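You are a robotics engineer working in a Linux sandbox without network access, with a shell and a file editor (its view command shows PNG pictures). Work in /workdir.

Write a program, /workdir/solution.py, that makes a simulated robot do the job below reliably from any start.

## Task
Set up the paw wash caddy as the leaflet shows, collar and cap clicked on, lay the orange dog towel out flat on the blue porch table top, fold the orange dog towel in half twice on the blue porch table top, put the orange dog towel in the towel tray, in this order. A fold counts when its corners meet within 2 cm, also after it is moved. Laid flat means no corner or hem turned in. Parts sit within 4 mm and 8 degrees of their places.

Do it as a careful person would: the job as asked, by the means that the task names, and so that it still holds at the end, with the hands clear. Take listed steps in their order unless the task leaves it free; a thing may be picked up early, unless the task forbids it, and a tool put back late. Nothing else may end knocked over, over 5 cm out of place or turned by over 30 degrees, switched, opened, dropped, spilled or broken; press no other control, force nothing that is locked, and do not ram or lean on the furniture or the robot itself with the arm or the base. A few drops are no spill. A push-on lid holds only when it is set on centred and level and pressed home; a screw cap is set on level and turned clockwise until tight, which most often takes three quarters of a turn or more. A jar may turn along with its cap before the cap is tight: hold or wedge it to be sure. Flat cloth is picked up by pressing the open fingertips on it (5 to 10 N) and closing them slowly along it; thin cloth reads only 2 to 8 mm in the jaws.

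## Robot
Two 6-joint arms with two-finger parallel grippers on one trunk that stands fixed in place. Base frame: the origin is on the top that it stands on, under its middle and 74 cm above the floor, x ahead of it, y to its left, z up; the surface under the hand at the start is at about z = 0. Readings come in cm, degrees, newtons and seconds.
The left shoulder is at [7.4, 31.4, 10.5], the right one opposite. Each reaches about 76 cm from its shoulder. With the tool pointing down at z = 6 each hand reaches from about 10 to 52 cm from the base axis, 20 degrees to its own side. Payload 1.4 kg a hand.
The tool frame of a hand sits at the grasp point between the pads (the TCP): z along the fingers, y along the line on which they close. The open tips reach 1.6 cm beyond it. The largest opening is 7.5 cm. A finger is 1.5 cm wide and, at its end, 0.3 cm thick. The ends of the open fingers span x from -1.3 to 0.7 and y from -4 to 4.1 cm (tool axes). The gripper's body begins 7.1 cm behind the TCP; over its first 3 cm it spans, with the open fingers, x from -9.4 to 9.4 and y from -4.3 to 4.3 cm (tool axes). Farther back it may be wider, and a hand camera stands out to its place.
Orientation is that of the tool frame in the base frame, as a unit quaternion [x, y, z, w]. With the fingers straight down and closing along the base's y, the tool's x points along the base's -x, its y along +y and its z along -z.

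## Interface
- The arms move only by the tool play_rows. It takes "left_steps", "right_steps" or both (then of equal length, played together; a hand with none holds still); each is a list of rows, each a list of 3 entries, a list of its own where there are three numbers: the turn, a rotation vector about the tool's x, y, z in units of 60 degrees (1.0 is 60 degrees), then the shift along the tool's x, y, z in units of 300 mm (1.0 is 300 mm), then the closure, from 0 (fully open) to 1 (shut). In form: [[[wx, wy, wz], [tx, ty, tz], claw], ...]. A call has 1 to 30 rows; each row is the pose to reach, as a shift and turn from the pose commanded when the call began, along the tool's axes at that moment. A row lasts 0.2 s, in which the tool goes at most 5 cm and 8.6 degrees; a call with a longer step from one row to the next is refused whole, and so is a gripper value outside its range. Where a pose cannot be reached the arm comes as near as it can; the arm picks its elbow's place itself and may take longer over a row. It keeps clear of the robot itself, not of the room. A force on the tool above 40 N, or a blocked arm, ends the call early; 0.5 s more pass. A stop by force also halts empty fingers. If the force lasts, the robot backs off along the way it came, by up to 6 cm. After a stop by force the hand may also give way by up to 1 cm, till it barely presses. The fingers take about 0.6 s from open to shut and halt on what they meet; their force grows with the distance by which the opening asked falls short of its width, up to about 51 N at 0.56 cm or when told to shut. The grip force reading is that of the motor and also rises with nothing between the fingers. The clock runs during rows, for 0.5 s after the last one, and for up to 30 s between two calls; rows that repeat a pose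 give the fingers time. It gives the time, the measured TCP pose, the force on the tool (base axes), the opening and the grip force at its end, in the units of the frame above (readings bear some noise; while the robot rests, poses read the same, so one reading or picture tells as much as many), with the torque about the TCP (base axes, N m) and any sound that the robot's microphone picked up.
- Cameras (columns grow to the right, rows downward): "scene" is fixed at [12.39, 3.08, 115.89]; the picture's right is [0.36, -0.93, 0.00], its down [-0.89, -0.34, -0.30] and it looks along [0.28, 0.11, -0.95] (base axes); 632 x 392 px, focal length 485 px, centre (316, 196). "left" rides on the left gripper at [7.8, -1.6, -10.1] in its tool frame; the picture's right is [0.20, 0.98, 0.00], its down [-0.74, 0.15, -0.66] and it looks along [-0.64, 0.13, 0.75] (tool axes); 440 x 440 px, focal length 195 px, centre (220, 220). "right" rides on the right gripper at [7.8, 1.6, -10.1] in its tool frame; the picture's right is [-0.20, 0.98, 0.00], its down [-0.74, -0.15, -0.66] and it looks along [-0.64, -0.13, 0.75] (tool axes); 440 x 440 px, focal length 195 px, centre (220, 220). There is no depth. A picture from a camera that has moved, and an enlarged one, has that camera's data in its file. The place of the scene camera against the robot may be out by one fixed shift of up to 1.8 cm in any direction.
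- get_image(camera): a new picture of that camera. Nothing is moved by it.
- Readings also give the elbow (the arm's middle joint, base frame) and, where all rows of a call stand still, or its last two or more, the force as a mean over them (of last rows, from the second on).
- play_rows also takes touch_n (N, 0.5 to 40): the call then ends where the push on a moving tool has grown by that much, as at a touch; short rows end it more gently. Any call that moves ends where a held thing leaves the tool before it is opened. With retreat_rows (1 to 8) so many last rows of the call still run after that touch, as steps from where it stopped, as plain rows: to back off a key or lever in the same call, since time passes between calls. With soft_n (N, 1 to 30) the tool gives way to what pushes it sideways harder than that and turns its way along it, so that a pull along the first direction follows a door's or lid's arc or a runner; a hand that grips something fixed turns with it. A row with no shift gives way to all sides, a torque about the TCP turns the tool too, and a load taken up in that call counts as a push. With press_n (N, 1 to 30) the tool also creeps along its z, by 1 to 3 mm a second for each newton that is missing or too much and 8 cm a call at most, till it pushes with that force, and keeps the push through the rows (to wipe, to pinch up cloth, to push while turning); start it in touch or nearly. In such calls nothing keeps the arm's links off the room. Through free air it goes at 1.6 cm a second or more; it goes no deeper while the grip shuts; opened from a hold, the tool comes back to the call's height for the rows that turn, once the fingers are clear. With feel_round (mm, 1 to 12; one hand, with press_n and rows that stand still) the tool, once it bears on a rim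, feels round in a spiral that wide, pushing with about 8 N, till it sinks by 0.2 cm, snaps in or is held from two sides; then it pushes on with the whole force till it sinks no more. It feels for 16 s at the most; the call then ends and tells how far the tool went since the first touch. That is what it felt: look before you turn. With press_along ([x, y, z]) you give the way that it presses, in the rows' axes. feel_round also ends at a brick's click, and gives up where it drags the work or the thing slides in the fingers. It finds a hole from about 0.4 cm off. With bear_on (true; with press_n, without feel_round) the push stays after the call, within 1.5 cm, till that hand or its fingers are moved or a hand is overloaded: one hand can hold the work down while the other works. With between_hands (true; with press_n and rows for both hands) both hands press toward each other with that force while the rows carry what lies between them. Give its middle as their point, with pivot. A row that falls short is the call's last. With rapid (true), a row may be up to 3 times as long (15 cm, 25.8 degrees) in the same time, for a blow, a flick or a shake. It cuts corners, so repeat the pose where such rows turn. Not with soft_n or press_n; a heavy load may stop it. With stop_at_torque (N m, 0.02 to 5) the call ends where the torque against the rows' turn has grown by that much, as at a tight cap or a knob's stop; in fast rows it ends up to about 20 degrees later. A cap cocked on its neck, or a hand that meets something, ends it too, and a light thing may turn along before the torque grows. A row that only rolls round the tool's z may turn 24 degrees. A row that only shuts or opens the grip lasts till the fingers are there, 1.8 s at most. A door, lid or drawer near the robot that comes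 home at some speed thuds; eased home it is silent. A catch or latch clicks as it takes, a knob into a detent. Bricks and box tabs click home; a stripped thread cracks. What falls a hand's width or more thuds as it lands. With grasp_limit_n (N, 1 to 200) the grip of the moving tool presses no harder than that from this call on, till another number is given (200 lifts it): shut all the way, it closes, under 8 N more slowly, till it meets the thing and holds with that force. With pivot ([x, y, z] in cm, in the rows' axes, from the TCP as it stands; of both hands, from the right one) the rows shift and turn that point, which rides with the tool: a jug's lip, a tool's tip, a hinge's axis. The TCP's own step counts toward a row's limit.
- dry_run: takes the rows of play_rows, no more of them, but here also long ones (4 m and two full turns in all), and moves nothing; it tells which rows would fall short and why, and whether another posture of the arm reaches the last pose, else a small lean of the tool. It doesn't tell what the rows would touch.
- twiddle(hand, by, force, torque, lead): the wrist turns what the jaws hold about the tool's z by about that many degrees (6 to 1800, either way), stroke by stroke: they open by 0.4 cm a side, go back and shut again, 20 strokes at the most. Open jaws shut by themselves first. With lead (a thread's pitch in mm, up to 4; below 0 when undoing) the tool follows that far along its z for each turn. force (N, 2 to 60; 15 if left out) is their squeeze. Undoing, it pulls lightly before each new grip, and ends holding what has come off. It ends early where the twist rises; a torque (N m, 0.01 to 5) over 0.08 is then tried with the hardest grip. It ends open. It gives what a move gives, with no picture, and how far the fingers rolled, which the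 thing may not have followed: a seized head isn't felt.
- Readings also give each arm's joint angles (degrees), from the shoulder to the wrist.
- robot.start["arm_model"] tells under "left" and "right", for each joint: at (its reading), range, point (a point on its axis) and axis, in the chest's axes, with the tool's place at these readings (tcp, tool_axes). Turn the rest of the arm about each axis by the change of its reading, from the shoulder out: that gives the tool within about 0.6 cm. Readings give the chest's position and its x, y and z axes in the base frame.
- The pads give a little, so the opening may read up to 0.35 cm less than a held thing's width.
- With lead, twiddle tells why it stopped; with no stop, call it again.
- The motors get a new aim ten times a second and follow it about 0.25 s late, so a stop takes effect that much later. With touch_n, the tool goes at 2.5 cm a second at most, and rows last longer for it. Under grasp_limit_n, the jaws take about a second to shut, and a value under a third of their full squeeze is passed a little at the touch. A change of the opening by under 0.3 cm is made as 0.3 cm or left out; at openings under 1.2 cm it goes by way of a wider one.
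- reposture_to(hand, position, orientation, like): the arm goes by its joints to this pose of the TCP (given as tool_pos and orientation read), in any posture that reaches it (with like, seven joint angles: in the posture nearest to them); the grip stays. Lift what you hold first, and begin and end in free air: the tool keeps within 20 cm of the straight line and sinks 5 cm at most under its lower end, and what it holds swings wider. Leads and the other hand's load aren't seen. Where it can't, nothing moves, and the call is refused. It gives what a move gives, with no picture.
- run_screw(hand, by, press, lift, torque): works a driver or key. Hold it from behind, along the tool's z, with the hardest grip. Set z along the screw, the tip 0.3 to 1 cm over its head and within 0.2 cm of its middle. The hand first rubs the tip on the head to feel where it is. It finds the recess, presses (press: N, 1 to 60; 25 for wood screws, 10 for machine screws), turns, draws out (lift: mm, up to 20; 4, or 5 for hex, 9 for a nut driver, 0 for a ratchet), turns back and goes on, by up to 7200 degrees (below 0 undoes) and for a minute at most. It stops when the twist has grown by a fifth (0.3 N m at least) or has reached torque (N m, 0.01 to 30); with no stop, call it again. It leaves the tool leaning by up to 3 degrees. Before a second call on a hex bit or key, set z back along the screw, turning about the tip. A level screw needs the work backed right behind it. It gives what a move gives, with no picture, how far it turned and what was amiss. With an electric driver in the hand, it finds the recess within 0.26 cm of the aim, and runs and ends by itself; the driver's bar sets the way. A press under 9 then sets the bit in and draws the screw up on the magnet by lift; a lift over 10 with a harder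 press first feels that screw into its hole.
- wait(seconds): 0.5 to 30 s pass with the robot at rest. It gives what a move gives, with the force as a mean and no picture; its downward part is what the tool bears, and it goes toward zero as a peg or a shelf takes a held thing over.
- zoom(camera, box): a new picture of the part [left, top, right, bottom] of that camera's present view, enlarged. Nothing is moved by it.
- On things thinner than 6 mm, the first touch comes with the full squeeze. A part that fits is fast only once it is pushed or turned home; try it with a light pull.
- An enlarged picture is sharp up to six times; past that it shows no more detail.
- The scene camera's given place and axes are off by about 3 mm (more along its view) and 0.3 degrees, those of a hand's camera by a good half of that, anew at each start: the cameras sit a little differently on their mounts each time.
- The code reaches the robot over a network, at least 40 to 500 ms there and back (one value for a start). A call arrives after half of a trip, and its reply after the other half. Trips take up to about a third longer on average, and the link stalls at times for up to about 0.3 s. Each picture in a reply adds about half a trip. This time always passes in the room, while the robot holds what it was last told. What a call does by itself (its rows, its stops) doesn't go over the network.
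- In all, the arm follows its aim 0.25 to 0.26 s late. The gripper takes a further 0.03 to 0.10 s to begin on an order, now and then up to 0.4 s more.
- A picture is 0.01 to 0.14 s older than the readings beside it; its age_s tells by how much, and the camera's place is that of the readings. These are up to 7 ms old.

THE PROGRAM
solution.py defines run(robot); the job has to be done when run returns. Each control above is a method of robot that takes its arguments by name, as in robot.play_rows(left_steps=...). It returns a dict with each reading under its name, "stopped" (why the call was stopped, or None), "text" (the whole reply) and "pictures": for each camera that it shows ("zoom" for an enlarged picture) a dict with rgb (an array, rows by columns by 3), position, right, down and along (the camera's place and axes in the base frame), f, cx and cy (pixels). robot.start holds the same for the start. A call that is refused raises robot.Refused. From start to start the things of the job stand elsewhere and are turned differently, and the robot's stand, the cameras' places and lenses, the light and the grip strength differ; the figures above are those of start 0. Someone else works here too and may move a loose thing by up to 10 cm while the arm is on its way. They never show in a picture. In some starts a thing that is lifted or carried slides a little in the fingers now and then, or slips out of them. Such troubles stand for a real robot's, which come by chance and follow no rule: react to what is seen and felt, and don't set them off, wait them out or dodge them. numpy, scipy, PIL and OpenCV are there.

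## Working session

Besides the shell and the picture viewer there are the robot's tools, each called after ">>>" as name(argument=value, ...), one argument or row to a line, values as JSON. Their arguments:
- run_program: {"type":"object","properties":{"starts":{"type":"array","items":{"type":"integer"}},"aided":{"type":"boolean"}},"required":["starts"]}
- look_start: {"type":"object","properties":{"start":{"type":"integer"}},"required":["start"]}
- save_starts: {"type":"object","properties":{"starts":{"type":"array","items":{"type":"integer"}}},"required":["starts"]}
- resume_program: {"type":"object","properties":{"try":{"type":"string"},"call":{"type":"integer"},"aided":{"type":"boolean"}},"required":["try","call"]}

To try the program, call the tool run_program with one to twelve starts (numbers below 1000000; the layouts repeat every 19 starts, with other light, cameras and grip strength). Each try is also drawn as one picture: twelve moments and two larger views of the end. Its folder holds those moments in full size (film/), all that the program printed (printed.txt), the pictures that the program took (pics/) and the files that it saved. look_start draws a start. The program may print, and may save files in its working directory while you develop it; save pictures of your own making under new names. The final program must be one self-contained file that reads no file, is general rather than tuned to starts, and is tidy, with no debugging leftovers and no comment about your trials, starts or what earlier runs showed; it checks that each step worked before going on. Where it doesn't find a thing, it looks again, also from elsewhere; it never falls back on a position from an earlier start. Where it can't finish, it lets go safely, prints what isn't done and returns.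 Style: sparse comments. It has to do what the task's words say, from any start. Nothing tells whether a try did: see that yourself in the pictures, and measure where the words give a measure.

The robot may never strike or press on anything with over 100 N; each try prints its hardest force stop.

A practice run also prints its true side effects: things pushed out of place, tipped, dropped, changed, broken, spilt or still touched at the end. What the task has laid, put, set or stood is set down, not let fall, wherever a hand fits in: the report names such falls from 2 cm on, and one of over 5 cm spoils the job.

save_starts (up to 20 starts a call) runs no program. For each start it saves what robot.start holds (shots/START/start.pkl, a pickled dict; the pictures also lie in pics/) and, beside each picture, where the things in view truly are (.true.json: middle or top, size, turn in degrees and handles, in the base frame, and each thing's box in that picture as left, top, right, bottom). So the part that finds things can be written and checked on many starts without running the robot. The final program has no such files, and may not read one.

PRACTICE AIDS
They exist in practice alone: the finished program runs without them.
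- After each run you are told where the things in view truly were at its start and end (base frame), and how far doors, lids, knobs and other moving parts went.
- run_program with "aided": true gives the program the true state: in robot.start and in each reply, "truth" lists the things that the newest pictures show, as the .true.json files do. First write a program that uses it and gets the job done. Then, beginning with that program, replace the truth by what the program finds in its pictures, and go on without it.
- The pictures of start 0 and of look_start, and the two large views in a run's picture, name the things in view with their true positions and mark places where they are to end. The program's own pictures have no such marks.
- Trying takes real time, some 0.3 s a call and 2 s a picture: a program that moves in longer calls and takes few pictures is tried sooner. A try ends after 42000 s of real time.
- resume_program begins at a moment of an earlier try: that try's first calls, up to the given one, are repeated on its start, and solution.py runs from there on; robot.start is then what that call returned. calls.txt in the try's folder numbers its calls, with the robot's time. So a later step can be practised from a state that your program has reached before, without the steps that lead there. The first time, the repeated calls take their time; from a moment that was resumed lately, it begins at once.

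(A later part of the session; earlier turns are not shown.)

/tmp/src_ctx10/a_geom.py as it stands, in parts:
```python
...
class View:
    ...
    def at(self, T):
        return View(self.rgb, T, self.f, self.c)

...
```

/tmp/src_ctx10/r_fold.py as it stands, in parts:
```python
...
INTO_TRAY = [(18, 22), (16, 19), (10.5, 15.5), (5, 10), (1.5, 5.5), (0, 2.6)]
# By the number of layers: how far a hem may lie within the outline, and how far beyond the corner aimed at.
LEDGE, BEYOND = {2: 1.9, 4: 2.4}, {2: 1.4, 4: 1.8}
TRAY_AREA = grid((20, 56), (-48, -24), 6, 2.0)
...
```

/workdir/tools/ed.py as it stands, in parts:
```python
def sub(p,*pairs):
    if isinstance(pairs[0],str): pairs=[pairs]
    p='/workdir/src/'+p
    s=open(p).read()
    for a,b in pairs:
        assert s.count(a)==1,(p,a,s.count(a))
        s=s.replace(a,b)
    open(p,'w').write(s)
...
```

```bash
cd /workdir && cat src/f_find.py src/dbg.py; cat /tmp/mk.sh; cat /tmp/main.py; cat tools/build.py
```

```text
# Hue (degrees), its spread, least saturation and the range of brightness, all against the table top.
COLOURS = {'teal': (176, 16, 0.42, -2.4, 0.2), 'lime': (253, 14, 0.5, -2.0, 0.5), 'pink': (18, 14, 0.42, -1.9, 0.3),
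           'amber': (300, 13, 0.42, -1.4, 0.4), 'wood': (312, 12, 0.38, -2.4, -0.3), 'wax': (293, 18, 0.18, -0.7, 0.7),
           'towel': (331, 10, 0.6, -2.8, 0.2)}
TABLE_TINT = vec(-0.17, 0.14)


def tints(rgb, blur=0.7):
    L = np.log(blurred(rgb, blur) + 4)
    return np.dstack([L[..., 0] - L[..., 1], L[..., 2] - L[..., 1], L.mean(2)])


def table_tone(view, blockers):
    """The tints of the bare table top in this view."""
    X = np.array([(x, y, 0) for x in range(24, 58) for y in range(-22, 68)], float)
    uv = view.project(X)
    t = sample(tints(view.rgb), uv[view.inside(uv) & ~hidden(view, X, blockers)])
    t = t[(np.abs(t[:, :2] - TABLE_TINT).max(1) < 0.3) & (t[:, 2] > np.median(t[:, 2]) - 0.15)]
    if len(t) < 20:
        raise Failed('the table top is not in view')
    return np.median(t[t[:, 1] - t[:, 0] >= np.percentile(t[:, 1] - t[:, 0], 30)], 0)


def ramp(v, lo, hi):
    return np.clip((v - lo) / (hi - lo), 0, 1)


def colour_maps(rgb, table, names=None):
    """How well each pixel fits each colour, from 0 to 1."""
    t = tints(rgb) - np.float32(np.r_[table[:2] - TABLE_TINT, table[2]])
    a, b, light = t[..., 0], t[..., 1], t[..., 2]
    hue, strength = np.degrees(np.arctan2(b, a)), np.hypot(a, b)
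    maps = {name: np.exp(-(wrap(hue - h) / (1.3 * spread)) ** 4) * ramp(strength, 0.6 * least, least)
            * ramp(light, lo - 0.3, lo) * ramp(light, hi + 0.3, hi)
            for name, (h, spread, least, lo, hi) in COLOURS.items() if names is None or name in names}
    if 'wood' in maps:
        maps['wood'] *= 1 - 0.8 * cv2.dilate(cv2.erode(maps['towel'], np.ones((3, 3))), np.ones((5, 5)))
    pale = ramp(np.hypot(a - 0.03, b + 0.04), 0.24, 0.14) * ramp(b - a, 0.2, 0.08)
    maps['white'] = pale * ramp(light, -1.3, -0.9)
    maps['label'] = ramp(np.hypot(a - 0.1, b + 0.13), 0.35, 0.2) * ramp(light, -1.4, -1.0)
    if 'wax' in maps:
        maps['wax'] = np.maximum(maps['wax'], ramp(light, -0.1, 0.1) * ramp(b, 0.0, -0.05) * ramp(strength, 0.4, 0.3))
    maps['red'] = ramp(a, 0.18, 0.46) * ramp(b, 0.15, 0.0)
    maps['bristle'] = ramp(np.hypot(a - 0.05, b + 0.15), 0.35, 0.2) * ramp(light, -0.1, -0.4) * ramp(light, -2.2, -1.8)
    return {name: m.astype(np.float32) for name, m in maps.items()}


def silhouette(view, part, T, grow=0.0):
    """Convex outline of a part in the picture."""
    P = np.vstack([ring(r + grow, z + grow * np.sign(z - 1), 14)[0] for r, z in zip(part.r[:-1], part.z[:-1])])
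    return cv2.convexHull(np.clip(view.project(apply(T, P)), -3000, 3000).astype(np.int32))


class Evidence:
    """The colours of a view, and which of its pixels are free of the robot and of what is known."""

    def __init__(self, view, table, blockers):
        self.view, self.maps = view, colour_maps(view.rgb, table)
        self.free = np.ones(view.rgb.shape[:2], np.float32)
        depth = (blockers[0] - view.eye) @ view.T[:3, 2]
        for uv, far, r in zip(view.project(blockers[0]), depth, blockers[1]):
            if far > r + 0.5 and np.abs(uv).max() < 3000:
                cv2.circle(self.free, (int(uv[0]), int(uv[1])), int(view.f * r / far + 1), 0, -1)
        self.free[[0, -1]], self.free[:, [0, -1]] = 0, 0

    def explain(self, part, T):
        if (T[:3, 3] - self.view.eye) @ self.view.T[:3, 2] > 4:
            cv2.fillConvexPoly(self.free, silhouette(self.view, part, T, 0.25), 0)

    def rate(self, part, R, spots):
        """For the part, turned by R, at each of these spots: how well it fits, and how much of it shows."""
        view = self.view
        P, N, area, colours = part.skin
        W = spots[:, None] + P @ R.T
        way = unit(view.eye - W)
        uv = view.project(W)
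        shown = area * np.clip((way * (N @ R.T)).sum(2) - 0.15, 0, 1) * ((W - view.eye) @ view.T[:3, 2] > 3)
        weight = shown * sample(self.free, uv)
        fits, counts = 0, 0
        for colour in set(colours):
            on = colours == colour
            m = np.maximum(self.maps[colour], 0.8 * self.maps[colours[0]]) if colour == 'label' else self.maps[colour]
            total = weight[:, on].sum(1) + 1e-9
            fits, counts = fits + (sample(m, uv[:, on]) * weight[:, on]).sum(1) / total ** 0.5, counts + total ** 0.5
        # Just outside of it, its colours should end.
        axis, middle = R[:, 2], spots + R[:, 2] * part.height / 2
        sight = unit(view.eye - middle)
        across = unit(np.cross(sight, axis) + 1e-6)
        ahead = np.cross(across, sight)
        flat = np.cross(across, axis)
        halo = [middle + t * part.height * axis + s * (part.radius + 0.7) * across for t in (-0.35, 0, 0.35) for s in (1, -1)]
        halo += [middle + s * (part.height / 2 * axis + 0.7 * ahead + k * flat * part.radius_at(part.height / 2 * (1 + 0.95 * s)))
                 + d * 0.6 * part.radius * across for s in (1, -1) for d in (-1, 0, 1)
                 for k in [np.sign((sight * axis).sum(1))[:, None] * (1 - 0.2 * abs(d))]]
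        uv = view.project(np.stack(halo, 1))
        own = np.max([self.maps[c] for c in set(colours) - {'label', 'bristle'}], 0)
        spill = sample(own * self.free, uv).mean(1)
        return fits / counts - 0.9 * spill, weight.sum(1) / (shown.sum(1) + 1e-9)


def rate_all(evidence, part, R, spots):
    """Scores of the part at these spots over all the views, and how much was seen of it."""
    rated = np.array([e.rate(part, R, spots) for e in evidence])
    seen = rated[:, 1] ** 2
    return (rated[:, 0] * seen).sum(0) / (seen.sum(0) + 0.15), seen.sum(0)


def grid(xs, ys, step, z=0.0):
    X, Y = np.meshgrid(np.arange(xs[0], xs[1] + 1e-6, step), np.arange(ys[0], ys[1] + 1e-6, step))
    return np.stack([X.ravel(), Y.ravel(), np.full(X.size, z)], 1)


def search_standing(evidence, part, spots):
    """Where among these spots the part stands, and the score of that."""
    likely = np.zeros(len(spots), bool)
    for e in evidence:
        own = np.max([e.maps[c] for c in set(part.skin[3]) - {'label', 'bristle'}], 0)
        likely |= sample(cv2.dilate(own * e.free, np.ones((5, 5))), e.view.project(spots + (part.height - 0.3) * UP + [0.8 * part.r[-2], 0, 0])) > 0.3
    if not likely.any():
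        return spots[0], 0.0
    spot = spots[likely][rate_all(evidence, part, np.eye(3), spots[likely])[0].argmax()]
    near = spot + grid((-0.9, 0.9), (-0.9, 0.9), 0.15)
    score = rate_all(evidence, part, np.eye(3), near)[0]
    return near[score > score.max() - 0.04].mean(0), score.max()


def lying(middle, yaw, part):
    """The pose of a part on its side, its top toward the heading yaw."""
    R = turn([0, 0, np.radians(yaw)]) @ turn([0, np.pi / 2, 0])
    return frame(middle * [1, 1, 0] + part.radius * UP - part.height / 2 * R[:, 2], R)


def search_lying(evidence, part, spots, yaws=range(0, 360, 15)):
    """The pose in which the part lies with its middle near one of these spots, and the score of that."""
    votes = 0
    for e in evidence:
        own = cv2.dilate(np.max([e.maps[c] for c in set(part.skin[3])], 0), np.ones((3, 3)))
        uv = e.view.project(spots + part.radius * UP)
        votes = votes + sample(e.free, uv) * (sample(own, uv) - 0.3)
    spots = spots[np.argsort(-votes)[:150]]
    for step in (0, 1):
        poses = [lying(np.zeros(3), yaw, part) for yaw in yaws]
        score = np.array([rate_all(evidence, part, T[:3, :3], spots + T[:3, 3])[0] for T in poses])
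        k, n = np.unravel_index(score.argmax(), score.shape)
        spot, yaw = spots[n], yaws[k]
        spots, yaws = spot + grid((-0.8, 0.8), (-0.8, 0.8), 0.2), yaw + np.arange(-12, 13, 3)
    return lying(spot, yaw, part), score.max()


def carve(evidence, colour, xs, ys, top):
    """Posts (x, y, radius, height) wherever all views show this colour."""
    ground = grid(xs, ys, 1.5)
    height = np.zeros(len(ground))
    for z in np.arange(0.5, top, 1.0):
        seen = vetoes = 0
        for e in evidence:
            uv = e.view.project(ground + z * UP)
            free = (sample(e.free, uv) > 0.9) & ((ground + z * UP - e.view.eye) @ e.view.T[:3, 2] > 3)
            shows = sample(cv2.morphologyEx(e.maps[colour], cv2.MORPH_CLOSE, np.ones((9, 9))), uv) > 0.3
            seen, vetoes = seen + (free & shows), vetoes + (free & ~shows)
        height[(seen > 0) & (vetoes == 0) & ((height > 0) | (z < 3))] = z + 0.5
    return np.c_[ground[:, :2], np.full(len(ground), 0.7), height][height > 0]
import pickle, os, json, time as _time
_LOG = open('log.txt', 'w')
_STATE = {'n': 0, 'truth': {}, 't0': _time.time(), 'time': 0}
np.set_printoptions(suppress=True, linewidth=200, precision=2)


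def dbg(*a):
    print(f"[{_STATE['n']} t={_STATE['time']:.0f} r={_time.time()-_STATE['t0']:.0f}]", *a, file=_LOG, flush=True)


def dbg_call(body, name, args, reply):
    _STATE['n'] += 1
    _STATE['time'] = reply.get('time', _STATE['time'])
    for t in reply.get('truth', []) or []:
        _STATE['truth'][t['name']] = t
    _STATE['reply'] = reply
    if 'left_moment' in reply:
        _STATE.setdefault('trace', []).append((_STATE['n'], name, [(a.aim.copy(), a.q.copy(), a.force.copy(), np.array(reply[a.side + '_moment']), a.opening) for a in body.arms]))
    known = ('stopped', 'text', 'time', 'truth', 'pictures', 'taken', 'chest position', 'chest axes')
    known += ('stops so far',)
    extra = {k: v for k, v in reply.items() if k not in known and not k.startswith(('left_', 'right_')) and 'joints allow' not in k and 'times; it has' not in k}
    if reply.get('stopped') or extra:
        dbg('   reply', name, reply.get('stopped'), extra)


def truth(name):
    for k, t in _STATE['truth'].items():
        if name in k:
            return t


def dbg_img(name, img):
    cv2.imwrite(f"d{_STATE['n']:04d}_{name}.jpg", np.ascontiguousarray(img[..., ::-1]), [cv2.IMWRITE_JPEG_QUALITY, 88])


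def dbg_save(name, obj):
    pickle.dump(obj, open(f"d{_STATE['n']:04d}_{name}.pkl", 'wb'))


def _register():
    import sys, types
    m = types.ModuleType('<run_path>')
    m.__dict__.update({k: v for k, v in globals().items() if isinstance(v, type)})
    sys.modules['<run_path>'] = m


def dbg_keep(w, name):
    _register()
    robot, w.robot = w.robot, None
    pickle.dump((w, _STATE['n'], _STATE['truth']), open(f"ck_{name}_{_STATE['n']}.pkl", 'wb'))
    w.robot = robot


def dbg_resume(robot, path, cls=None):
    _register()
    w, _STATE['n'], _STATE['truth'] = pickle.load(open('/workdir/runs/' + path, 'rb'))
    w.robot = robot
    if hasattr(w.survey, 'caddies'):
        w.survey.places = w.survey.__dict__.pop('caddies')
        w.marks, w.index = {'caddy': Caddy(w.filled), 'tray': Tray()}, {'caddy': len(w.survey.places) - 1}
    if cls:
        w.__class__ = cls
    return w


def dbg_part(name, view, items):
    im = np.ascontiguousarray(view.rgb).copy()
    for part, T in items:
        P = (part.edges if hasattr(part, 'edges') else part.outline)(apply(inv(T), view.eye))[0]
        for u in view.project(apply(T, P)):
            cv2.circle(im, (int(round(u[0] * 4)), int(round(u[1] * 4))), 3, (255, 255, 0), -1, cv2.LINE_AA, 2)
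    dbg_img(name, im)


def tilt(T):
    return np.degrees(turn_of(T[:3, :3]))[:2] if abs(T[2, 2]) < 0 else np.degrees(np.arcsin(T[:2, 2]))


def dbg_off(w, name, T):
    t, c = truth({'balm': 'balm stick'}.get(name, name)), truth('caddy')
    if t is None or c is None:
        return None
    return apply(inv(w.caddy), apply(T, PARTS[name].height / 2 * UP)) - (np.array(t['centre']) - np.array(c['centre']) * [1, 1, 0])


def dbg_towel(w, name='', box=None):
    v = w.look(None, box if box is not None else grid((18, 60), (-26, 22), 6, 2.0), 0)
    dbg_img('towel_' + name, v.rgb)
    t = truth('dog towel')
    if t:
        c = np.array(t['own_corners'])
        dbg('towel', name, c.tolist(), 'open', t['lies_open'], 'top', t['top_z'], 'sides', np.linalg.norm(c - np.roll(c, 1, 0), axis=1))
    return v


def dbg_corners():
    return np.array(truth('dog towel')['own_corners']) * [1, 1, 0] + [.35, .4, 0]


AREA = np.array([(x, y, 2.0) for x in range(22, 59, 6) for y in range(-26, 23, 6)])


def dbg_sheet(w, s, e):
    X = s.X[::2, ::2][int(26/.3):int(90/.3), int(3/.3):int(50/.3)]
    im = np.ascontiguousarray(sample(e.view.rgb, e.view.project(X + 0.3 * UP)))
    px = lambda p: tuple(((p - X[0, 0])[:2] / .3).round().astype(int).tolist())
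    for p, k in zip(s.rim[::3], s.sure[::3]):
        if not k:
            cv2.circle(im, px(p), 1, (0, 0, 255), -1)
    for p, a, pl in s.tips():
        cv2.circle(im, px(p), 3, (0, 255, 0), 1)
    dbg_img('sheet', im.transpose(1, 0, 2)[::-1, ::-1])
    t = truth('dog towel')
    if t:
        dbg('towel', np.array(t['own_corners']).tolist(), 'open', t['lies_open'], 'top', t['top_z'])


def dbg_auto(robot, cls):
    import glob
    best = []
    for f in glob.glob('/workdir/runs/*/ck_*.pkl'):
        n = f[:-4].split('_')[-1]
        try:
            times = dict(l.split()[:2] for l in open(os.path.dirname(f) + '/calls.txt') if l[0].isdigit())
            best.append((round(abs(float(times[n]) - robot.start['time']), 1), -os.path.getmtime(f), f))
        except Exception:
            pass
    d, _, f = min(best)
    w = dbg_resume(robot, f[len('/workdir/runs/'):], cls)
    _STATE['from'] = os.path.basename(f).split('_')[1]
    dbg('resumed', f[len('/workdir/runs/'):], d)
    return w


def dbg_state(w, name, pic=True):
    if pic:
        dbg_img('towel_' + name, w.look(None, grid((20, 54), (-46, 38), 6, 2.0) if name.startswith('tray') else grid((20, 46), (-24, 36), 6, 2.0), 0).rgb)
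    t = truth('dog towel')
    if t:
        c = np.array(t['own_corners'])
        dbg('TOWEL', name, c.tolist(), 'top', t['top_z'])
        if name[:4] in ('half', 'quar', 'tray'):
            d = c[:, :2]
            dbg('   A-B', d[0] - d[1], 'D-C', d[3] - d[2], *(('B-C', d[1] - d[2], 'A-D', d[0] - d[3], 'max', np.linalg.norm(d[:, None] - d, axis=2).max().round(2)) if name[:4] != 'half' else ()))


def dbg_corner(view, sheet, seen, z, arm):
    im = np.ascontiguousarray(view.rgb).copy()
    for u in view.project(sheet.rim[sheet.sure][::2] + z * UP):
        cv2.circle(im, (int(u[0]), int(u[1])), 1, (255, 255, 0), -1)
    if seen is not None:
        u = view.project(seen + z * UP)
        cv2.circle(im, (int(u[0]), int(u[1])), 6, (0, 255, 0), 1)
    dbg_img('corner_' + (arm.side if arm else 'scene'), im)
cd /workdir; cat /tmp/lib.py /tmp/main.py > /tmp/exp.py; python3 tools/build.py /tmp/exp.py

def run(robot):
    w=dbg_auto(robot,Folder); P=params(); at=_STATE['from']; upto=P.get('upto','tray')
    try:
        if at=='tray':
            return after(w,P)
        if at=='flat':
            sheet=w.see_towel(); dbg_state(w,'flat',False)
            aims=w.fold_across(sheet.corners())
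            sheet=w.see_towel(2); dbg_state(w,'half'); dbg_keep(w,'half'); w.is_true(sheet,aims,2,0)
            if upto=='half': return
        if at=='half': sheet=w.see_towel(2); dbg_state(w,'half',False)
        if at!='quarter':
            aims=w.fold_along(sheet.corners())
            sheet=w.see_towel(4); dbg_state(w,'quarter'); dbg_keep(w,'quarter'); w.is_true(sheet,aims,4,0)
        else: sheet=w.see_towel(4); dbg_state(w,'quarter',False)
        C=sheet.corners(); u,v=w.axes(C)
        if P.get('peek'):
            peek(w,w.right,C[2]-3*u,80,'side'); peek(w,w.right,C[3]+2*v,30,'side',dist=9)
        if P.get('pat'):
            pat(w,w.right,[C[2]+a*v-b*u for a,b in P['pat']],u,4.0,2.2,6)
            sheet=w.see_towel(4); dbg_state(w,'quarter_pat')
            peek(w,w.right,C[2]-3*u,80,'side')
        if P.get('iron'):
            inset,spots,span,force=P['iron']
            for k in spots:
                pat(w,w.left,[C[0]+k*(C[1]-C[0])-inset*v],u,span,1.0,force)
                w.snap('ironed',[w.left]); dbg_state(w,'quarter_iron',False)
            sheet=w.see_towel(4); dbg_state(w,'quarter_ironed'); dbg_keep(w,'quarter'); C=sheet.corners()
        if upto=='quarter': return
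        (stow_diag(w,C,**P['diag']) if 'diag' in P else w.stow(C)); w.is_stowed(); dbg_state(w,'tray'); dbg_keep(w,'tray'); after(w,P)
    except Exception:
        import traceback; dbg(traceback.format_exc())


def after(w,P):
    if 'jog' in P:
        c,a,b=tray_corner(w)
        jog(w,w.right,c,b,a,**P['jog'])
        jog(w,w.right,c,a,b,**P['jog'])
        w.is_stowed(); dbg_state(w,'tray_end')
import sys,glob,os
os.chdir('/workdir')
final='final' in sys.argv
extra=[a for a in sys.argv[1:] if a.endswith('.py')]
files=sorted(glob.glob('src/[a-z]_*.py'))
if not final: files.insert(1,'src/dbg.py')
out=[]
for f in files+extra:
    t=open(f).read().strip('\n')
    if final: t='\n'.join(l for l in t.split('\n') if '#DBG' not in l)
    out.append(t)
src='\n\n\n'.join(out)+'\n'
compile(src,'solution.py','exec')
open('solution.py' if 'lib' not in sys.argv else 'tools/sol.py','w').write(src.replace("open('log.txt', 'w')","sys.stdout").replace('import pickle, os','import sys, pickle, os') if 'lib' in sys.argv else src)
print(len(src.split('\n')),'lines')
import ast,collections
_c=collections.Counter()
for _n in ast.parse(open('/workdir/solution.py').read()).body:
    if isinstance(_n,ast.Assign): _c.update(x.id for x in ast.walk(_n.targets[0]) if isinstance(x,ast.Name))
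    elif hasattr(_n,'name'): _c[_n.name]+=1
if [k for k,v in _c.items() if v>1 and k!='run']: print('!!! DUPLICATE NAMES',[k for k,v in _c.items() if v>1])
```

```bash
cd /workdir && ls runs/062_start104 | grep -v '^pics' | tail -30; grep -n "FAILED\|scan\|left the tool" runs/062_start104/log.txt | cut -c1-190 | head -40; cat tools/mont.py
```

```text
d0107_held_liner.jpg
d0108_base.jpg
d0110_held_liner.jpg
d0111_base.jpg
d0114_held_liner.jpg
d0116_held_liner.jpg
d0119_seated_liner.jpg
d0121_see_collar.jpg
d0127_see_collar.jpg
d0129_see_collar.jpg
d0131_gripped_collar.jpg
d0133_held_collar.jpg
d0135_failed.jpg
d0168_see_collar.jpg
d0169_failed.jpg
d0188_see_collar.jpg
d0189_failed.jpg
d0208_see_collar.jpg
d0209_failed.jpg
d0228_see_collar.jpg
d0229_failed.jpg
d0248_see_collar.jpg
d0249_failed.jpg
d0268_see_collar.jpg
d0269_failed.jpg
film
film.png
log.txt
printed.txt
solution.py
35:[45 t=74 r=104] scan washer [27.8  17.17  0.  ] 0.93
36:[45 t=74 r=105] scan liner [34.82 36.95  0.  ] 0.83
37:[45 t=74 r=105] scan collar [42.24 14.34  0.  ] 0.89
38:[45 t=74 r=107] scan soap [31.77 28.12  0.  ] 0.71
39:[45 t=74 r=108] scan brush [36.76 49.8   0.  ] 0.77
40:[45 t=74 r=108] scan balm [28.15 35.45  0.  ] 0.81
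41:[45 t=74 r=108] scan cap [37.1  55.44  0.  ] 0.92
117:[134 t=218 r=365]    reply play_rows stopped in row 5 (left hand): the held thing left the tool; the commanded pose is now the measured one {'stopped in row 5 (left hand)': 'the held thi
118:[134 t=218 r=365] FAILED collar the left hand was stopped on its way: stopped in row 5 (left hand): the held thing left the tool; the commanded pose is now the measured one
127:[153 t=251 r=407] scan collar [44.98 20.12  0.  ] 0.53
128:[153 t=251 r=407] scan lying collar [42.12 23.37  3.  ] -59.99999999999999 0.67
129:[153 t=251 r=408] scan soap [31.75 28.12  0.  ] 0.7
130:[153 t=251 r=409] scan lying soap [27.25 23.28  1.9 ] 48.00000000000001 0.42
131:[153 t=251 r=409] scan brush [36.69 49.8   0.  ] 0.78
132:[153 t=251 r=410] scan lying brush [34.2  47.08  1.6 ] 51.0 0.61
133:[153 t=251 r=410] scan balm [28.15 35.45  0.  ] 0.82
134:[153 t=251 r=412] scan lying balm [37.01 56.9   1.3 ] -81.00000000000001 0.52
135:[153 t=251 r=412] scan cap [37.07 55.53  0.  ] 0.92
136:[153 t=251 r=412] scan lying cap [35.86 54.26  1.3 ] 45.0 0.95
143:[166 t=278 r=437] scan collar [45.33 19.82  0.  ] 0.6
144:[166 t=278 r=437] scan lying collar [40.23 18.72  3.  ] 29.999999999999996 0.68
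145:[166 t=278 r=438] scan soap [31.72 28.07  0.  ] 0.74
146:[166 t=278 r=439] scan lying soap [27.65 23.48  1.9 ] 48.00000000000001 0.42
147:[166 t=278 r=439] scan brush [36.68 49.84  0.  ] 0.77
148:[166 t=278 r=439] scan lying brush [34.86 47.4   1.6 ] 48.00000000000001 0.55
149:[166 t=278 r=440] scan balm [28.17 35.47  0.  ] 0.8
150:[166 t=278 r=440] scan lying balm [37.01 56.9   1.3 ] -81.00000000000001 0.47
151:[166 t=278 r=440] scan cap [37.1  55.62  0.  ] 0.93
152:[166 t=278 r=441] scan lying cap [36.14 54.38  1.3 ] 51.0 0.95
156:[168 t=292 r=452] FAILED collar a part was moved
165:[186 t=328 r=483] scan collar [45.25 20.13  0.  ] 0.59
166:[186 t=328 r=483] scan lying collar [40.34 18.92  3.  ] 21.0 0.67
167:[186 t=328 r=485] scan soap [31.75 28.12  0.  ] 0.73
168:[186 t=328 r=485] scan lying soap [27.25 23.28  1.9 ] 48.00000000000001 0.41
169:[186 t=328 r=486] scan brush [36.72 49.83  0.  ] 0.77
170:[186 t=328 r=486] scan lying brush [34.26 47.4   1.6 ] 48.00000000000001 0.58
171:[186 t=328 r=487] scan balm [28.15 35.45  0.  ] 0.82
172:[186 t=328 r=488] scan lying balm [37.01 56.9   1.3 ] -81.00000000000001 0.5
173:[186 t=328 r=488] scan cap [37.04 55.59  0.  ] 0.92
174:[186 t=328 r=488] scan lying cap [36.14 54.38  1.3 ] 51.0 0.95
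import sys, numpy as np
from PIL import Image, ImageDraw
def mont(files, out, cols=3, scale=1.0, labels=None):
    ims=[Image.open(f).convert('RGB') if isinstance(f,str) else Image.fromarray(f) for f in files]
    ims=[i.resize((int(i.width*scale),int(i.height*scale)),Image.LANCZOS) for i in ims]
    w=max(i.width for i in ims);h=max(i.height for i in ims)
    rows=(len(ims)+cols-1)//cols
    M=Image.new('RGB',(w*cols,h*rows))
    for k,i in enumerate(ims):
        M.paste(i,((k%cols)*w,(k//cols)*h))
        t=labels[k] if labels else (files[k][-40:] if isinstance(files[k],str) else str(k))
        ImageDraw.Draw(M).text(((k%cols)*w+3,(k//cols)*h+3),t,fill=(255,255,0),stroke_width=1,stroke_fill=(0,0,0))
    M.save(out)
if __name__=='__main__':
    mont(sys.argv[4:],sys.argv[1],int(sys.argv[2]),float(sys.argv[3]))
```

```bash
cd /workdir && grep -n "FAILED\|scan\|left the tool" runs/062_start106/log.txt | cut -c1-190 | head -40; ls runs/062_start106/*.jpg | tail -12; ls runs/062_start104/pics | tail -20
```

```text
35:[45 t=69 r=94] scan washer [40.87 15.22  0.  ] 0.96
36:[45 t=69 r=94] scan liner [23.58 26.87  0.  ] 0.91
37:[45 t=69 r=95] scan collar [49.91 50.09  0.  ] 0.94
38:[45 t=69 r=96] scan soap [27.57 36.67  0.  ] 0.8
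39:[45 t=69 r=96] scan brush [29.77 44.27  0.  ] 0.89
40:[45 t=69 r=96] scan balm [30.11  7.74  0.  ] 0.82
41:[45 t=69 r=96] scan cap [26.23 18.58  0.  ] 0.93
45:[47 t=78 r=107] FAILED washer a part was moved
54:[65 t=109 r=147] scan washer [35.63 22.8   0.  ] 0.97
55:[65 t=109 r=148] scan lying washer [32.35 20.46  2.8 ] 42.0 0.7
56:[65 t=109 r=148] scan liner [23.58 26.87  0.  ] 0.91
57:[65 t=109 r=148] scan lying liner [20.78 23.07  2.2 ] 57.00000000000001 0.6
58:[65 t=109 r=149] scan collar [49.87 50.1   0.  ] 0.94
59:[65 t=109 r=149] scan lying collar [46.32 45.23  3.  ] 59.99999999999999 0.78
60:[65 t=109 r=150] scan soap [27.57 36.67  0.  ] 0.8
61:[65 t=109 r=150] scan lying soap [17.98 37.86  1.9 ] 99.0 0.51
62:[65 t=109 r=150] scan brush [29.77 44.27  0.  ] 0.88
63:[65 t=109 r=151] scan lying brush [28.18 41.    1.6 ] 66.0 0.63
64:[65 t=109 r=152] scan balm [30.17  7.67  0.  ] 0.82
65:[65 t=109 r=152] scan lying balm [12.26 43.1   1.3 ] 26.999999999999993 0.44
66:[65 t=109 r=152] scan cap [26.23 18.58  0.  ] 0.93
67:[65 t=109 r=153] scan lying cap [25.04 19.23  1.3 ] -23.999999999999996 0.96
159:[171 t=262 r=434]    reply play_rows stopped in row 8 (left hand): the held thing left the tool; the commanded pose is now the measured one {'heard': 'thud', 'stopped in row 8 (left hand
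160:[171 t=262 r=434] FAILED soap the left hand was stopped on its way: stopped in row 8 (left hand): the held thing left the tool; the commanded pose is now the measured one
169:[190 t=292 r=463] scan soap [16.47 -5.7   0.  ] 0.28
170:[190 t=292 r=464] scan lying soap [28.54 39.38  1.9 ] -171.00000000000003 0.78
171:[190 t=292 r=465] scan brush [29.73 44.27  0.  ] 0.85
172:[190 t=292 r=465] scan lying brush [27.69 41.06  1.6 ] 57.00000000000001 0.61
173:[190 t=292 r=466] scan balm [30.16  7.71  0.  ] 0.82
174:[190 t=292 r=466] scan lying balm [12.25 42.56  1.3 ] 33.0 0.47
175:[190 t=292 r=466] scan cap [26.27 18.58  0.  ] 0.93
176:[190 t=292 r=467] scan lying cap [24.86 19.28  1.3 ] -27.000000000000014 0.96
180:[193 t=301 r=474] FAILED soap the soap lies out of reach
189:[211 t=331 r=504] scan soap [16.45 -3.61  0.  ] 0.29
190:[211 t=331 r=506] scan lying soap [28.29 39.64  1.9 ] -167.99999999999997 0.78
191:[211 t=331 r=506] scan brush [29.72 44.22  0.  ] 0.86
192:[211 t=331 r=507] scan lying brush [27.69 41.06  1.6 ] 57.00000000000001 0.62
193:[211 t=331 r=508] scan balm [30.1   7.67  0.  ] 0.83
194:[211 t=331 r=510] scan lying balm [12.25 42.16  1.3 ] 33.0 0.45
195:[211 t=331 r=510] scan cap [26.24 18.57  0.  ] 0.94
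runs/062_start106/d0234_see_soap.jpg
runs/062_start106/d0235_end.jpg
runs/062_start106/d0236_failed.jpg
runs/062_start106/d0255_see_soap.jpg
runs/062_start106/d0256_end.jpg
runs/062_start106/d0257_failed.jpg
runs/062_start106/d0276_see_soap.jpg
runs/062_start106/d0277_end.jpg
runs/062_start106/d0278_failed.jpg
runs/062_start106/d0297_see_soap.jpg
runs/062_start106/d0298_end.jpg
runs/062_start106/d0299_failed.jpg
294_zoom.json
294_zoom.png
296_left.json
296_left.png
298_left.json
298_left.png
300_left.json
300_left.png
303_left.json
303_left.png
305_left.json
305_left.png
307_zoom.json
307_zoom.png
308_zoom.json
308_zoom.png
310_zoom.json
310_zoom.png
311_left.json
311_left.png
```

```bash
cd /workdir && ls runs/062_start104/pics/*.png | sed -n '75,110p' | xargs -n1 basename | tr '\n' ' '; python3 tools/mont.py v/a.png 3 1.0 runs/062_start104/d0135_failed.jpg runs/062_start104/d0168_see_collar.jpg runs/062_start104/d0169_failed.jpg runs/062_start106/d0172_failed.jpg runs/062_start106/d0235_end.jpg runs/062_start106/d0236_failed.jpg
```

```text
157_zoom.png 160_zoom.png 162_left.png 168_zoom.png 170_left.png 172_left.png 175_left.png 177_left.png 179_left.png 181_zoom.png 182_zoom.png 185_left.png 187_left.png 189_left.png 191_left.png 193_left.png 196_zoom.png 197_zoom.png 199_zoom.png 200_left.png 205_zoom.png 208_left.png 210_left.png 212_left.png 214_left.png 216_left.png 219_zoom.png 220_zoom.png 222_zoom.png 223_left.png 228_zoom.png 230_left.png 233_left.png 235_left.png 237_left.png 239_left.png 
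```

View /workdir/v/a.png

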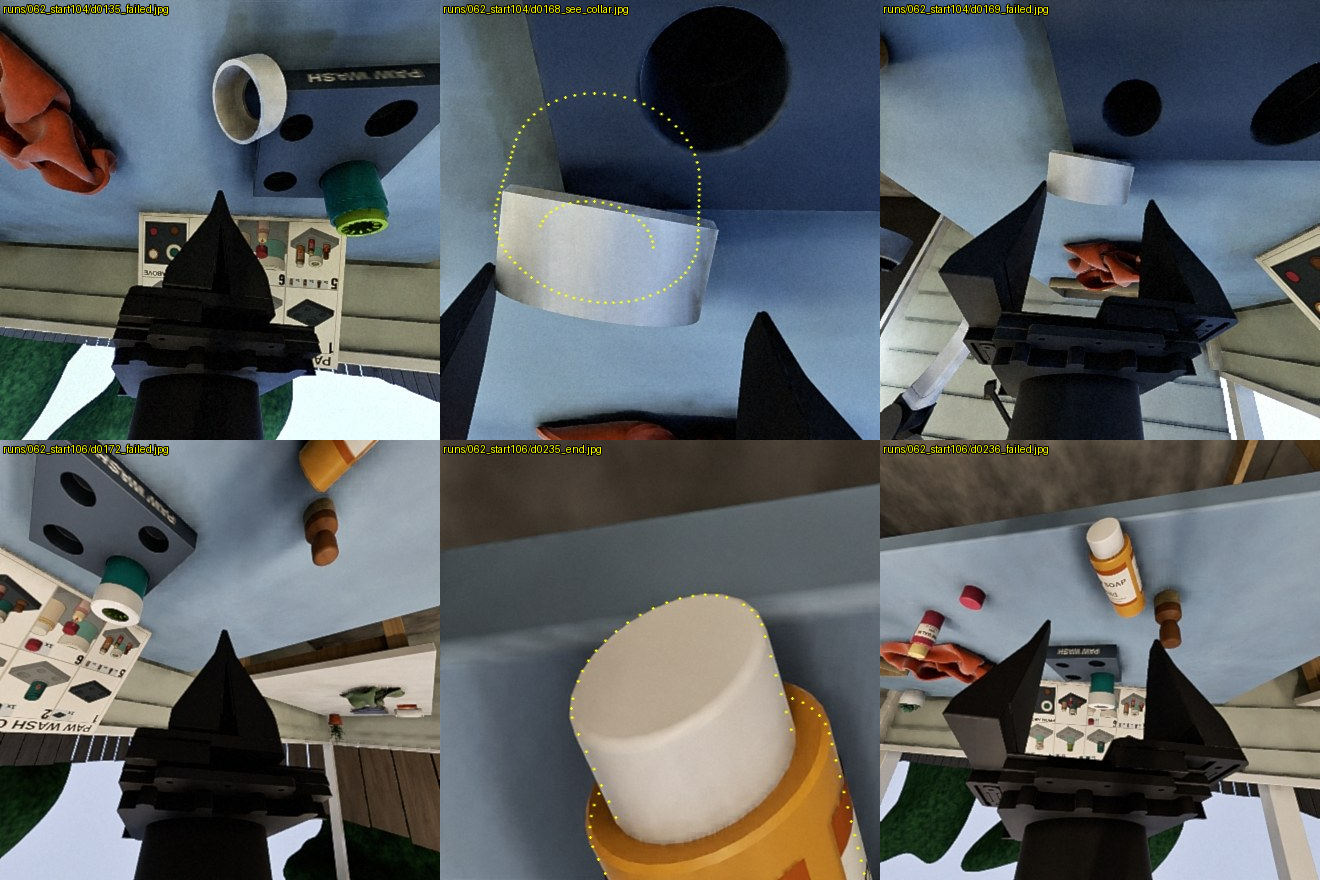

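```bash
cd /workdir && sed -n '1,148p' src/g_towel.py
```

```text
LONG, SHORT, LAYER = 41.4, 27.3, 0.6


def square_to(v):
    """The level direction a quarter turn to the left of v."""
    return np.cross(UP, v)


class Sheet:
    """The towel's outline from above, pieced together from views."""
    CELL = 0.15

    def __init__(self, xs, ys):
        self.X = np.stack(np.meshgrid(np.arange(*xs, self.CELL), np.arange(*ys, self.CELL), 0.0), -1)[:, :, 0]
        self.known = np.zeros(self.X.shape[:2], bool)
        self.red = self.known.copy()
        self.steps = np.zeros(self.known.shape, np.float32)

    def add(self, e, layers=1):
        """Fills in what this view shows of the cells that are still unknown."""
        uv = np.array([e.view.project(self.X + z * UP) for z in (0.1, LAYER * layers - 0.1)])
        new = (sample(e.free, uv).min(0) > 0.99) & ((self.X - e.view.eye) @ e.view.T[:3, 2] > 2) & ~self.known
        self.red[new] = (sample(e.maps['red'], uv).min(0) > 0.5)[new]
        shade = np.log(sample(np.float32(e.view.rgb), uv[1]) + 6).mean(2)
        self.steps[new] = ndimage.gaussian_gradient_magnitude(shade, 2)[new] / self.CELL
        self.known |= new
        mask = cv2.morphologyEx(self.red.astype(np.uint8), cv2.MORPH_CLOSE, np.ones((5, 5)))
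        contours = cv2.findContours(mask, cv2.RETR_EXTERNAL, cv2.CHAIN_APPROX_NONE)[0]
        rim = max(contours, key=cv2.contourArea, default=np.zeros((1, 1, 2), np.int32))
        mask = cv2.drawContours(0 * mask, [rim], -1, 1, -1)
        self.area = mask.sum() * self.CELL ** 2
        self.middle = self.X[mask > 0].mean(0)
        self.depth = cv2.distanceTransform(mask, cv2.DIST_L2, 5) * self.CELL
        cells = rim[::-1, 0, 1], rim[::-1, 0, 0]
        self.rim = self.X[cells]
        self.sure = ndimage.binary_erosion(self.known, iterations=3)[cells]
        return self

    def at(self, cells, P):
        return sample(cells, (P - self.X[0, 0])[..., :2] / self.CELL)

    def depth_at(self, P):
        return self.at(self.depth, P)

    def roughness(self, tip):
        """How strongly the edges of other layers show near a corner."""
        P = tip + grid((-5, 5), (-5, 5), 0.25)
        return np.percentile(np.r_[0, self.at(self.steps, P)[self.depth_at(P) > 0.9]], 95)

    def along_rim(self, ahead):
        s = np.r_[0, np.cumsum(np.linalg.norm(self.rim - np.roll(self.rim, -1, 0), axis=1))]
        return np.stack([np.interp(s[:-1] + ahead, s[:-1], c, period=s[-1] + 1e-6) for c in self.rim.T], 1)

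    def tips(self):
        """The outline's outward corners: (point, angle, whether its sides are in plain view)."""
        a, b = (unit(self.along_rim(s) - self.rim) for s in (3.0, -3.0))
        angle = np.degrees(np.arctan2(np.cross(a, b)[:, 2], (a * b).sum(1))) % 360
        sharpest = angle == ndimage.minimum_filter1d(angle, 35, mode='wrap')
        plain = ndimage.minimum_filter1d(self.sure, 15, mode='wrap')
        found = []
        for k in np.flatnonzero(sharpest & (angle < 140)):
            if all(np.linalg.norm(self.rim[k] - p) > 2 for p, _, _ in found):
                found.append((self.rim[k], angle[k], plain[k]))
        return found

    def hem(self, start, way, near, far, slack):
        """Fits a straight piece of the outline near the line from `start` along `way`: a point and a direction."""
        P = self.rim[self.sure] - start
        s, off = P @ way, P @ square_to(way)
        tangent = unit(self.along_rim(0.6) - self.along_rim(-0.6))[self.sure]
        on = (s > near) & (s < far) & (np.abs(off) < slack) & (np.abs(tangent @ way) > 0.85)
        if on.sum() * self.CELL < 1.0:
            return None
        s, off = s[on], off[on]
        line = vec(np.median(off), 0)
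        for spread in (0.5, 0.25, 0.15):
            w = 1 / (1 + ((off - line[0] - line[1] * s) / spread) ** 2)
            A = np.c_[np.ones(len(s)), s]
            line = np.linalg.solve(A.T @ (A * w[:, None]) + np.diag([0, 8.0]), A.T @ (w * off))
        return start + line[0] * square_to(way), unit(way + line[1] * square_to(way))

    def corner(self, guess, a, b, slack=1.8, reach=6.0):
        """Where the two hems meet that run from about `guess` along a and b, or None."""
        for slack in (slack, 0.7):
            hems = [self.hem(guess, way, 0.6, reach, slack) for way in (a, b)]
            if hems[0] is None or hems[1] is None:
                return None
            (p, a), (q, b) = hems
            guess = p + a * np.cross(q - p, b)[2] / np.cross(a, b)[2]
        return guess

    def box(self):
        """The least rectangle round the outline: its corners (near left, far left, far right, near right)."""
        P = cv2.boxPoints(cv2.minAreaRect(self.rim[:, :2].astype(np.float32)))
        P = np.c_[P, np.zeros(4)][np.argsort(-np.arctan2(*(P - P.mean(0)).T[::-1]))]
        ahead = [unit(P[(k + 1) % 4] - P[k])[0] for k in range(4)]
        return np.roll(P, -np.argmax(ahead), 0)

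    def corners(self):
        """The box's corners, each set where its own two hems meet, or None if one of them is missing."""
        P = self.box()
        C = [self.corner(P[k], unit(P[k - 1] - P[k]), unit(P[k - 3] - P[k]), 2.5) for k in range(4)]
        return None if any(c is None for c in C) else np.array(C)

    def is_flat(self):
        """Tells if the outline is that of the whole towel, with no corner or hem turned in."""
        C = self.corners()
        if C is None:
            return False
        lengths = np.sort(np.linalg.norm(C - np.roll(C, 1, 0), axis=1)) - [SHORT, SHORT, LONG, LONG]
        blunt = np.linalg.norm(self.rim - C[:, None], axis=2).min(1).max()
        dent = np.max(np.min([(self.rim - C[k]) @ square_to(unit(C[k - 1] - C[k])) for k in range(4)], 0))
        dbg('flat?', C[:, :2].round(1).tolist(), lengths, round(blunt, 2), round(dent, 2), round(self.area / LONG / SHORT, 3))  #DBG
        return lengths.min() > -1.7 and lengths.max() < 2 and blunt < 0.8 and dent < 1.5 and self.area > 0.96 * LONG * SHORT

    def ledge(self):
        """How far within the outline the hems of upper layers lie."""
        return np.sort(np.r_[np.zeros(30), self.depth[self.steps > 0.35]])[-30]

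    def is_folded(self, long, short):
        """Tells if the outline is a rectangle of about this size, its long sides from left to right."""
        C = self.corners()
        if C is None:
            return False
        more = np.linalg.norm(C - np.roll(C, 1, 0), axis=1) - [long, short, long, short]
        dbg('folded?', C[:, :2].round(1).tolist(), more, round(self.area / long / short, 3), 'ledge', round(self.ledge(), 1))  #DBG
        return more.min() > -2.5 and (more < [2.2, 1.6, 2.2, 1.6]).all() and self.area > 0.88 * long * short

    def pairs(self):
        """Pairs of corners to lift the towel by, rated: far apart is good, the ends of a long hem are best."""
        tips = [(p, np.interp(angle, [20, 40, 70, 80, 102, 112, 135], [0.4, 0.7, 0.8, 1, 1, 0.6, 0.1]) * (1 if plain else 0.6)
                 * np.interp(self.roughness(p), [0.2, 0.6], [1, 0.7])) for p, angle, plain in self.tips()]
        edges = np.float32((self.depth < 1.5) | ndimage.maximum_filter(self.steps > 0.35, 17))
        out = []
        for (p, a), (q, b) in itertools.combinations(tips, 2):
            far = np.linalg.norm(p - q)
            edge = self.at(edges, p + np.linspace(0.1, 0.9, 20)[:, None] * (q - p)).mean()
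            hem = np.interp(far - LONG, [-10, -1.2, 0.8, 3], [0, 1, 1, 0]) * a * b * np.interp(edge, [0.5, 0.95], [0.15, 1])
            if far > 14:
                out.append((far / 10 + (a + b) / 2 + 3 * hem, p, q))
        return out

    def pinch_spot(self, tip, way, span, edge):
        """The point nearest to a corner for one fingertip such that the other, `span` along `way`, is on cloth too."""
        P = tip + grid((-8, 8), (-8, 8), 0.25)
        P = P[(self.depth_at(P + span * way) > 0.9) & (self.depth_at(P) > 1.5) & (self.depth_at(P + span / 2 * way) > 1.3)
              & (P[:, 0] + min(0, span * way[0]) > edge)]
        return P[np.linalg.norm(P + span / 2 * way - tip, axis=1).argmin()] if len(P) else None
```

```bash
cd /workdir && python3 - <<'E'
import sys; sys.path.insert(0,'tools')
from ed import *
sub('r_fold.py',"""# By the number of layers: how far a hem may lie within the outline, and how far beyond the corner aimed at.
LEDGE, BEYOND = {2: 1.9, 4: 2.4}, {2: 1.4, 4: 1.8}""","""# By the number of layers: how far a hem may lie within the outline, and how far beyond the corner aimed at.
LEDGE, BEYOND = {2: 3.5, 4: 7.0}, {2: 3.0, 4: 3.5}""")
E
echo "x=1" > /tmp/queue.txt; sh /tmp/mk.sh; cat /tmp/lib.py | head -30; cat tools/g.sh tools/f.sh
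```

```text
2829 lines
def peek(w, arm, at, yaw, name, dist=12, pitch=32, z=5.0, pad=7):
    spot = at * [1, 1, 0] - dist * toward(yaw) + z * UP
    for dy in (0, 15, -15, 30, -30):
        q = arm.ik(hand_pose(spot, yaw + dy, pitch))
        if q is not None:
            w.travel(arm, q, 0)
            dbg_img(name, w.look(arm, at * [1, 1, 0] + 1.5 * UP, pad).rgb)
            return
    dbg('no peek', name)


def pat(w, arm, spots, across, span, z, force):
    for p in spots:
        R = w.stances(arm, p, across, 0)[0][1]
        if arm.pose()[2, 3] > 12 or np.linalg.norm(w.tip(arm)[:2] - p[:2]) > 6:
            w.travel(arm, arm.ik(w.leaning(arm, p + 8 * UP, R)), 1 - span / OPEN)
        w.carry({arm: [tip_pose(p + 5.5 * UP, R)]}, 2.0)
        w.pin({arm: (p - across * span / 2, R, across)}, span, force, z)
        dbg('pat', w.tip(arm) - p, arm.force)
        w.carry({arm: [tip_pose(p + 5.5 * UP, R)]}, 2.0)
    w.withdraw(arm)


def params():
    lines = open('/tmp/queue.txt').read().strip().split('\n')
    open('/tmp/queue.txt', 'w').write('\n'.join(lines[1:]))
    P = eval('dict(' + lines[0] + ')')
    dbg('PARAMS', P)
    for k, v in P.items():
        if k[:5] == 'scoop':
#!/bin/bash
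# g.sh N log-regex pic-regex cols scale
cd /workdir; F=""
for r in $(ls runs | tail -$1); do echo "== $r"; grep -E "TOWEL|A-B|Error|Failed|$2" runs/$r/log.txt | grep -v PARAMS | sed -E 's/^\[([0-9]+) [^]]*\] */\1 /' | awk '/TOWEL/{h=$1" "$3" top "$NF; next} /A-B/{$1=""; print h $0; next} {print}' | cut -c1-150; F="$F $(ls runs/$r/d*.jpg | grep -E "$3")"; done
python3 tools/mont.py v/a.png ${4:-6} ${5:-0.6} $F
#!/bin/bash
# f.sh N [pic-regex] [cols] [scale]: fold states of the last N runs + montage
cd /workdir; date; F=""
for R in $(ls runs | tail -$1); do grep -hE "PARAMS" runs/$R/log.txt | sed 's/^\[[^]]*\] *//'; python3 tools/folds.py $R v; grep -hE "Error|Failed|release tilt" runs/$R/log.txt | sed 's/^\[[^]]*\] *//' | cut -c1-150 | tr '\n' ';'; echo; F="$F $(ls runs/$R/d*.jpg | grep -E "${2:-shut|down|towel_|side}")"; done
python3 tools/mont.py v/a.png ${3:-6} ${4:-0.6} $F
```

>>> resume_program(
  try="062_start109",
  call=431,
  aided=true,
)

```text
start 109: the program ran to its end; ended at 789 s after 67 calls; force stops 0; side effects: none; picture: runs/133_start109/film.png
truly, at the start (base frame, cm): paw washer middle [35.6, 12.6, 4.1], turned 131.0 degrees; paw soap middle [24.9, 20.2, 5.0], turned 24.0 degrees; paw balm stick middle [31.7, 34.7, 3.8], turned 56.0 degrees; mud brush middle [27.9, 42.5, 3.5], turned 9.0 degrees; bristle liner middle [31.2, 25.2, 4.5], turned -180.0 degrees; splash collar middle [38.6, 48.0, 1.4], turned 14.0 degrees; balm cap middle [36.8, 21.0, 1.1], turned -3.0 degrees; orange dog towel middle [40.8, -1.5, 2.4], its own corners [[45.6, -3.1, 0.3], [50.4, 7.3, 0.3], [44.4, 0.3, 6.7], [34.9, -17.8, 2.0]], 24% lying open; blue porch table top top [57.5, 0.0, 0.0], turned -180.0 degrees; tray top [40.0, -35.0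, 0.4], turned -90.0 degrees; towel tray middle [40.0, -35.0, 1.5], turned -90.0 degrees; paw wash caddy middle [50.0, 29.5, 1.5], turned -90.0 degrees
truly, at the end (base frame, cm): paw washer middle [53.4, 32.8, 4.6], turned 156.0 degrees; paw soap middle [54.5, 25.2, 5.5], turned 16.0 degrees; paw balm stick middle [46.2, 25.1, 4.3], turned 41.0 degrees; mud brush middle [45.6, 32.6, 4.0], turned -27.0 degrees; bristle liner middle [53.4, 32.8, 5.4], turned 176.0 degrees; splash collar middle [53.4, 32.8, 8.9], turned 29.0 degrees; balm cap middle [46.2, 25.1, 7.5], turned 7.0 degrees; orange dog towel middle [32.1, 10.5, 1.2], its own corners [[38.6, 0.3, 1.7], [37.7, 1.2, 2.2], [38.3, 0.9, 0.3], [38.4, 0.4, 1.1]], 27% lying open; blue porch table top top [57.5, 0.0, 0.0], turned -180.0 degrees; tray top [40.0, -35.0, 0.4], turned -90.0 degrees; paw wash caddy middle [50.3, 29.5, 1.5], turned -89.0 degrees; towel tray middle [40.0, -35.0, 1.5], turned -90.0 degrees; leaflet middle [72.4, 17.7, 13.3], turned -80.0 degrees
```

```bash
cd /workdir; tail -25 runs/133_start109/log.txt | cut -c1-220
```

```text
[497 t=784 r=1038] moved? tray 0.99
[497 t=784 r=1038] travel right [37.67  1.45 10.6 ] height None room 2.9 2.0
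[498 t=789 r=1040] Traceback (most recent call last):
  File "solution.py", line 2818, in run
    (stow_diag(w,C,**P['diag']) if 'diag' in P else w.stow(C)); w.is_stowed(); dbg_state(w,'tray'); dbg_keep(w,'tray'); after(w,P)
                                                    ~~~~~~^^^
  File "solution.py", line 2583, in stow
    turns, holds = self.take_hem({arm: C[2]}, v, {arm: -u}, 4)
                   ~~~~~~~~~~~~~^^^^^^^^^^^^^^^^^^^^^^^^^^^^^^
  File "solution.py", line 2459, in take_hem
    self.hover(grasps(), span, 2.5 if layers == 1 else 7)
    ~~~~~~~~~~^^^^^^^^^^^^^^^^^^^^^^^^^^^^^^^^^^^^^^^^^^^
  File "solution.py", line 2061, in hover
    self.carry({arm: [self.finger_pose(grasp, z, span)] for arm, grasp in grasps.items()}, 2.0)
    ~~~~~~~~~~^^^^^^^^^^^^^^^^^^^^^^^^^^^^^^^^^^^^^^^^^^^^^^^^^^^^^^^^^^^^^^^^^^^^^^^^^^^^^^^^^
  File "solution.py", line 2116, in carry
    stopped = self.glide(routes, speed)['stopped']
              ~~~~~~~~~~^^^^^^^^^^^^^^^
  File "solution.py", line 2139, in glide
    last[arm] = self.line(arm, [blend(*leg, t)], 99, last[arm])[-1]
                ~~~~~~~~~^^^^^^^^^^^^^^^^^^^^^^^^^^^^^^^^^^^^^^
  File "solution.py", line 529, in line
    raise Failed(f'the {arm.side} hand cannot reach {np.round(T[:3, 3])}')
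<run_path>.Failed: the right hand cannot reach [38.  2.  8.]
```

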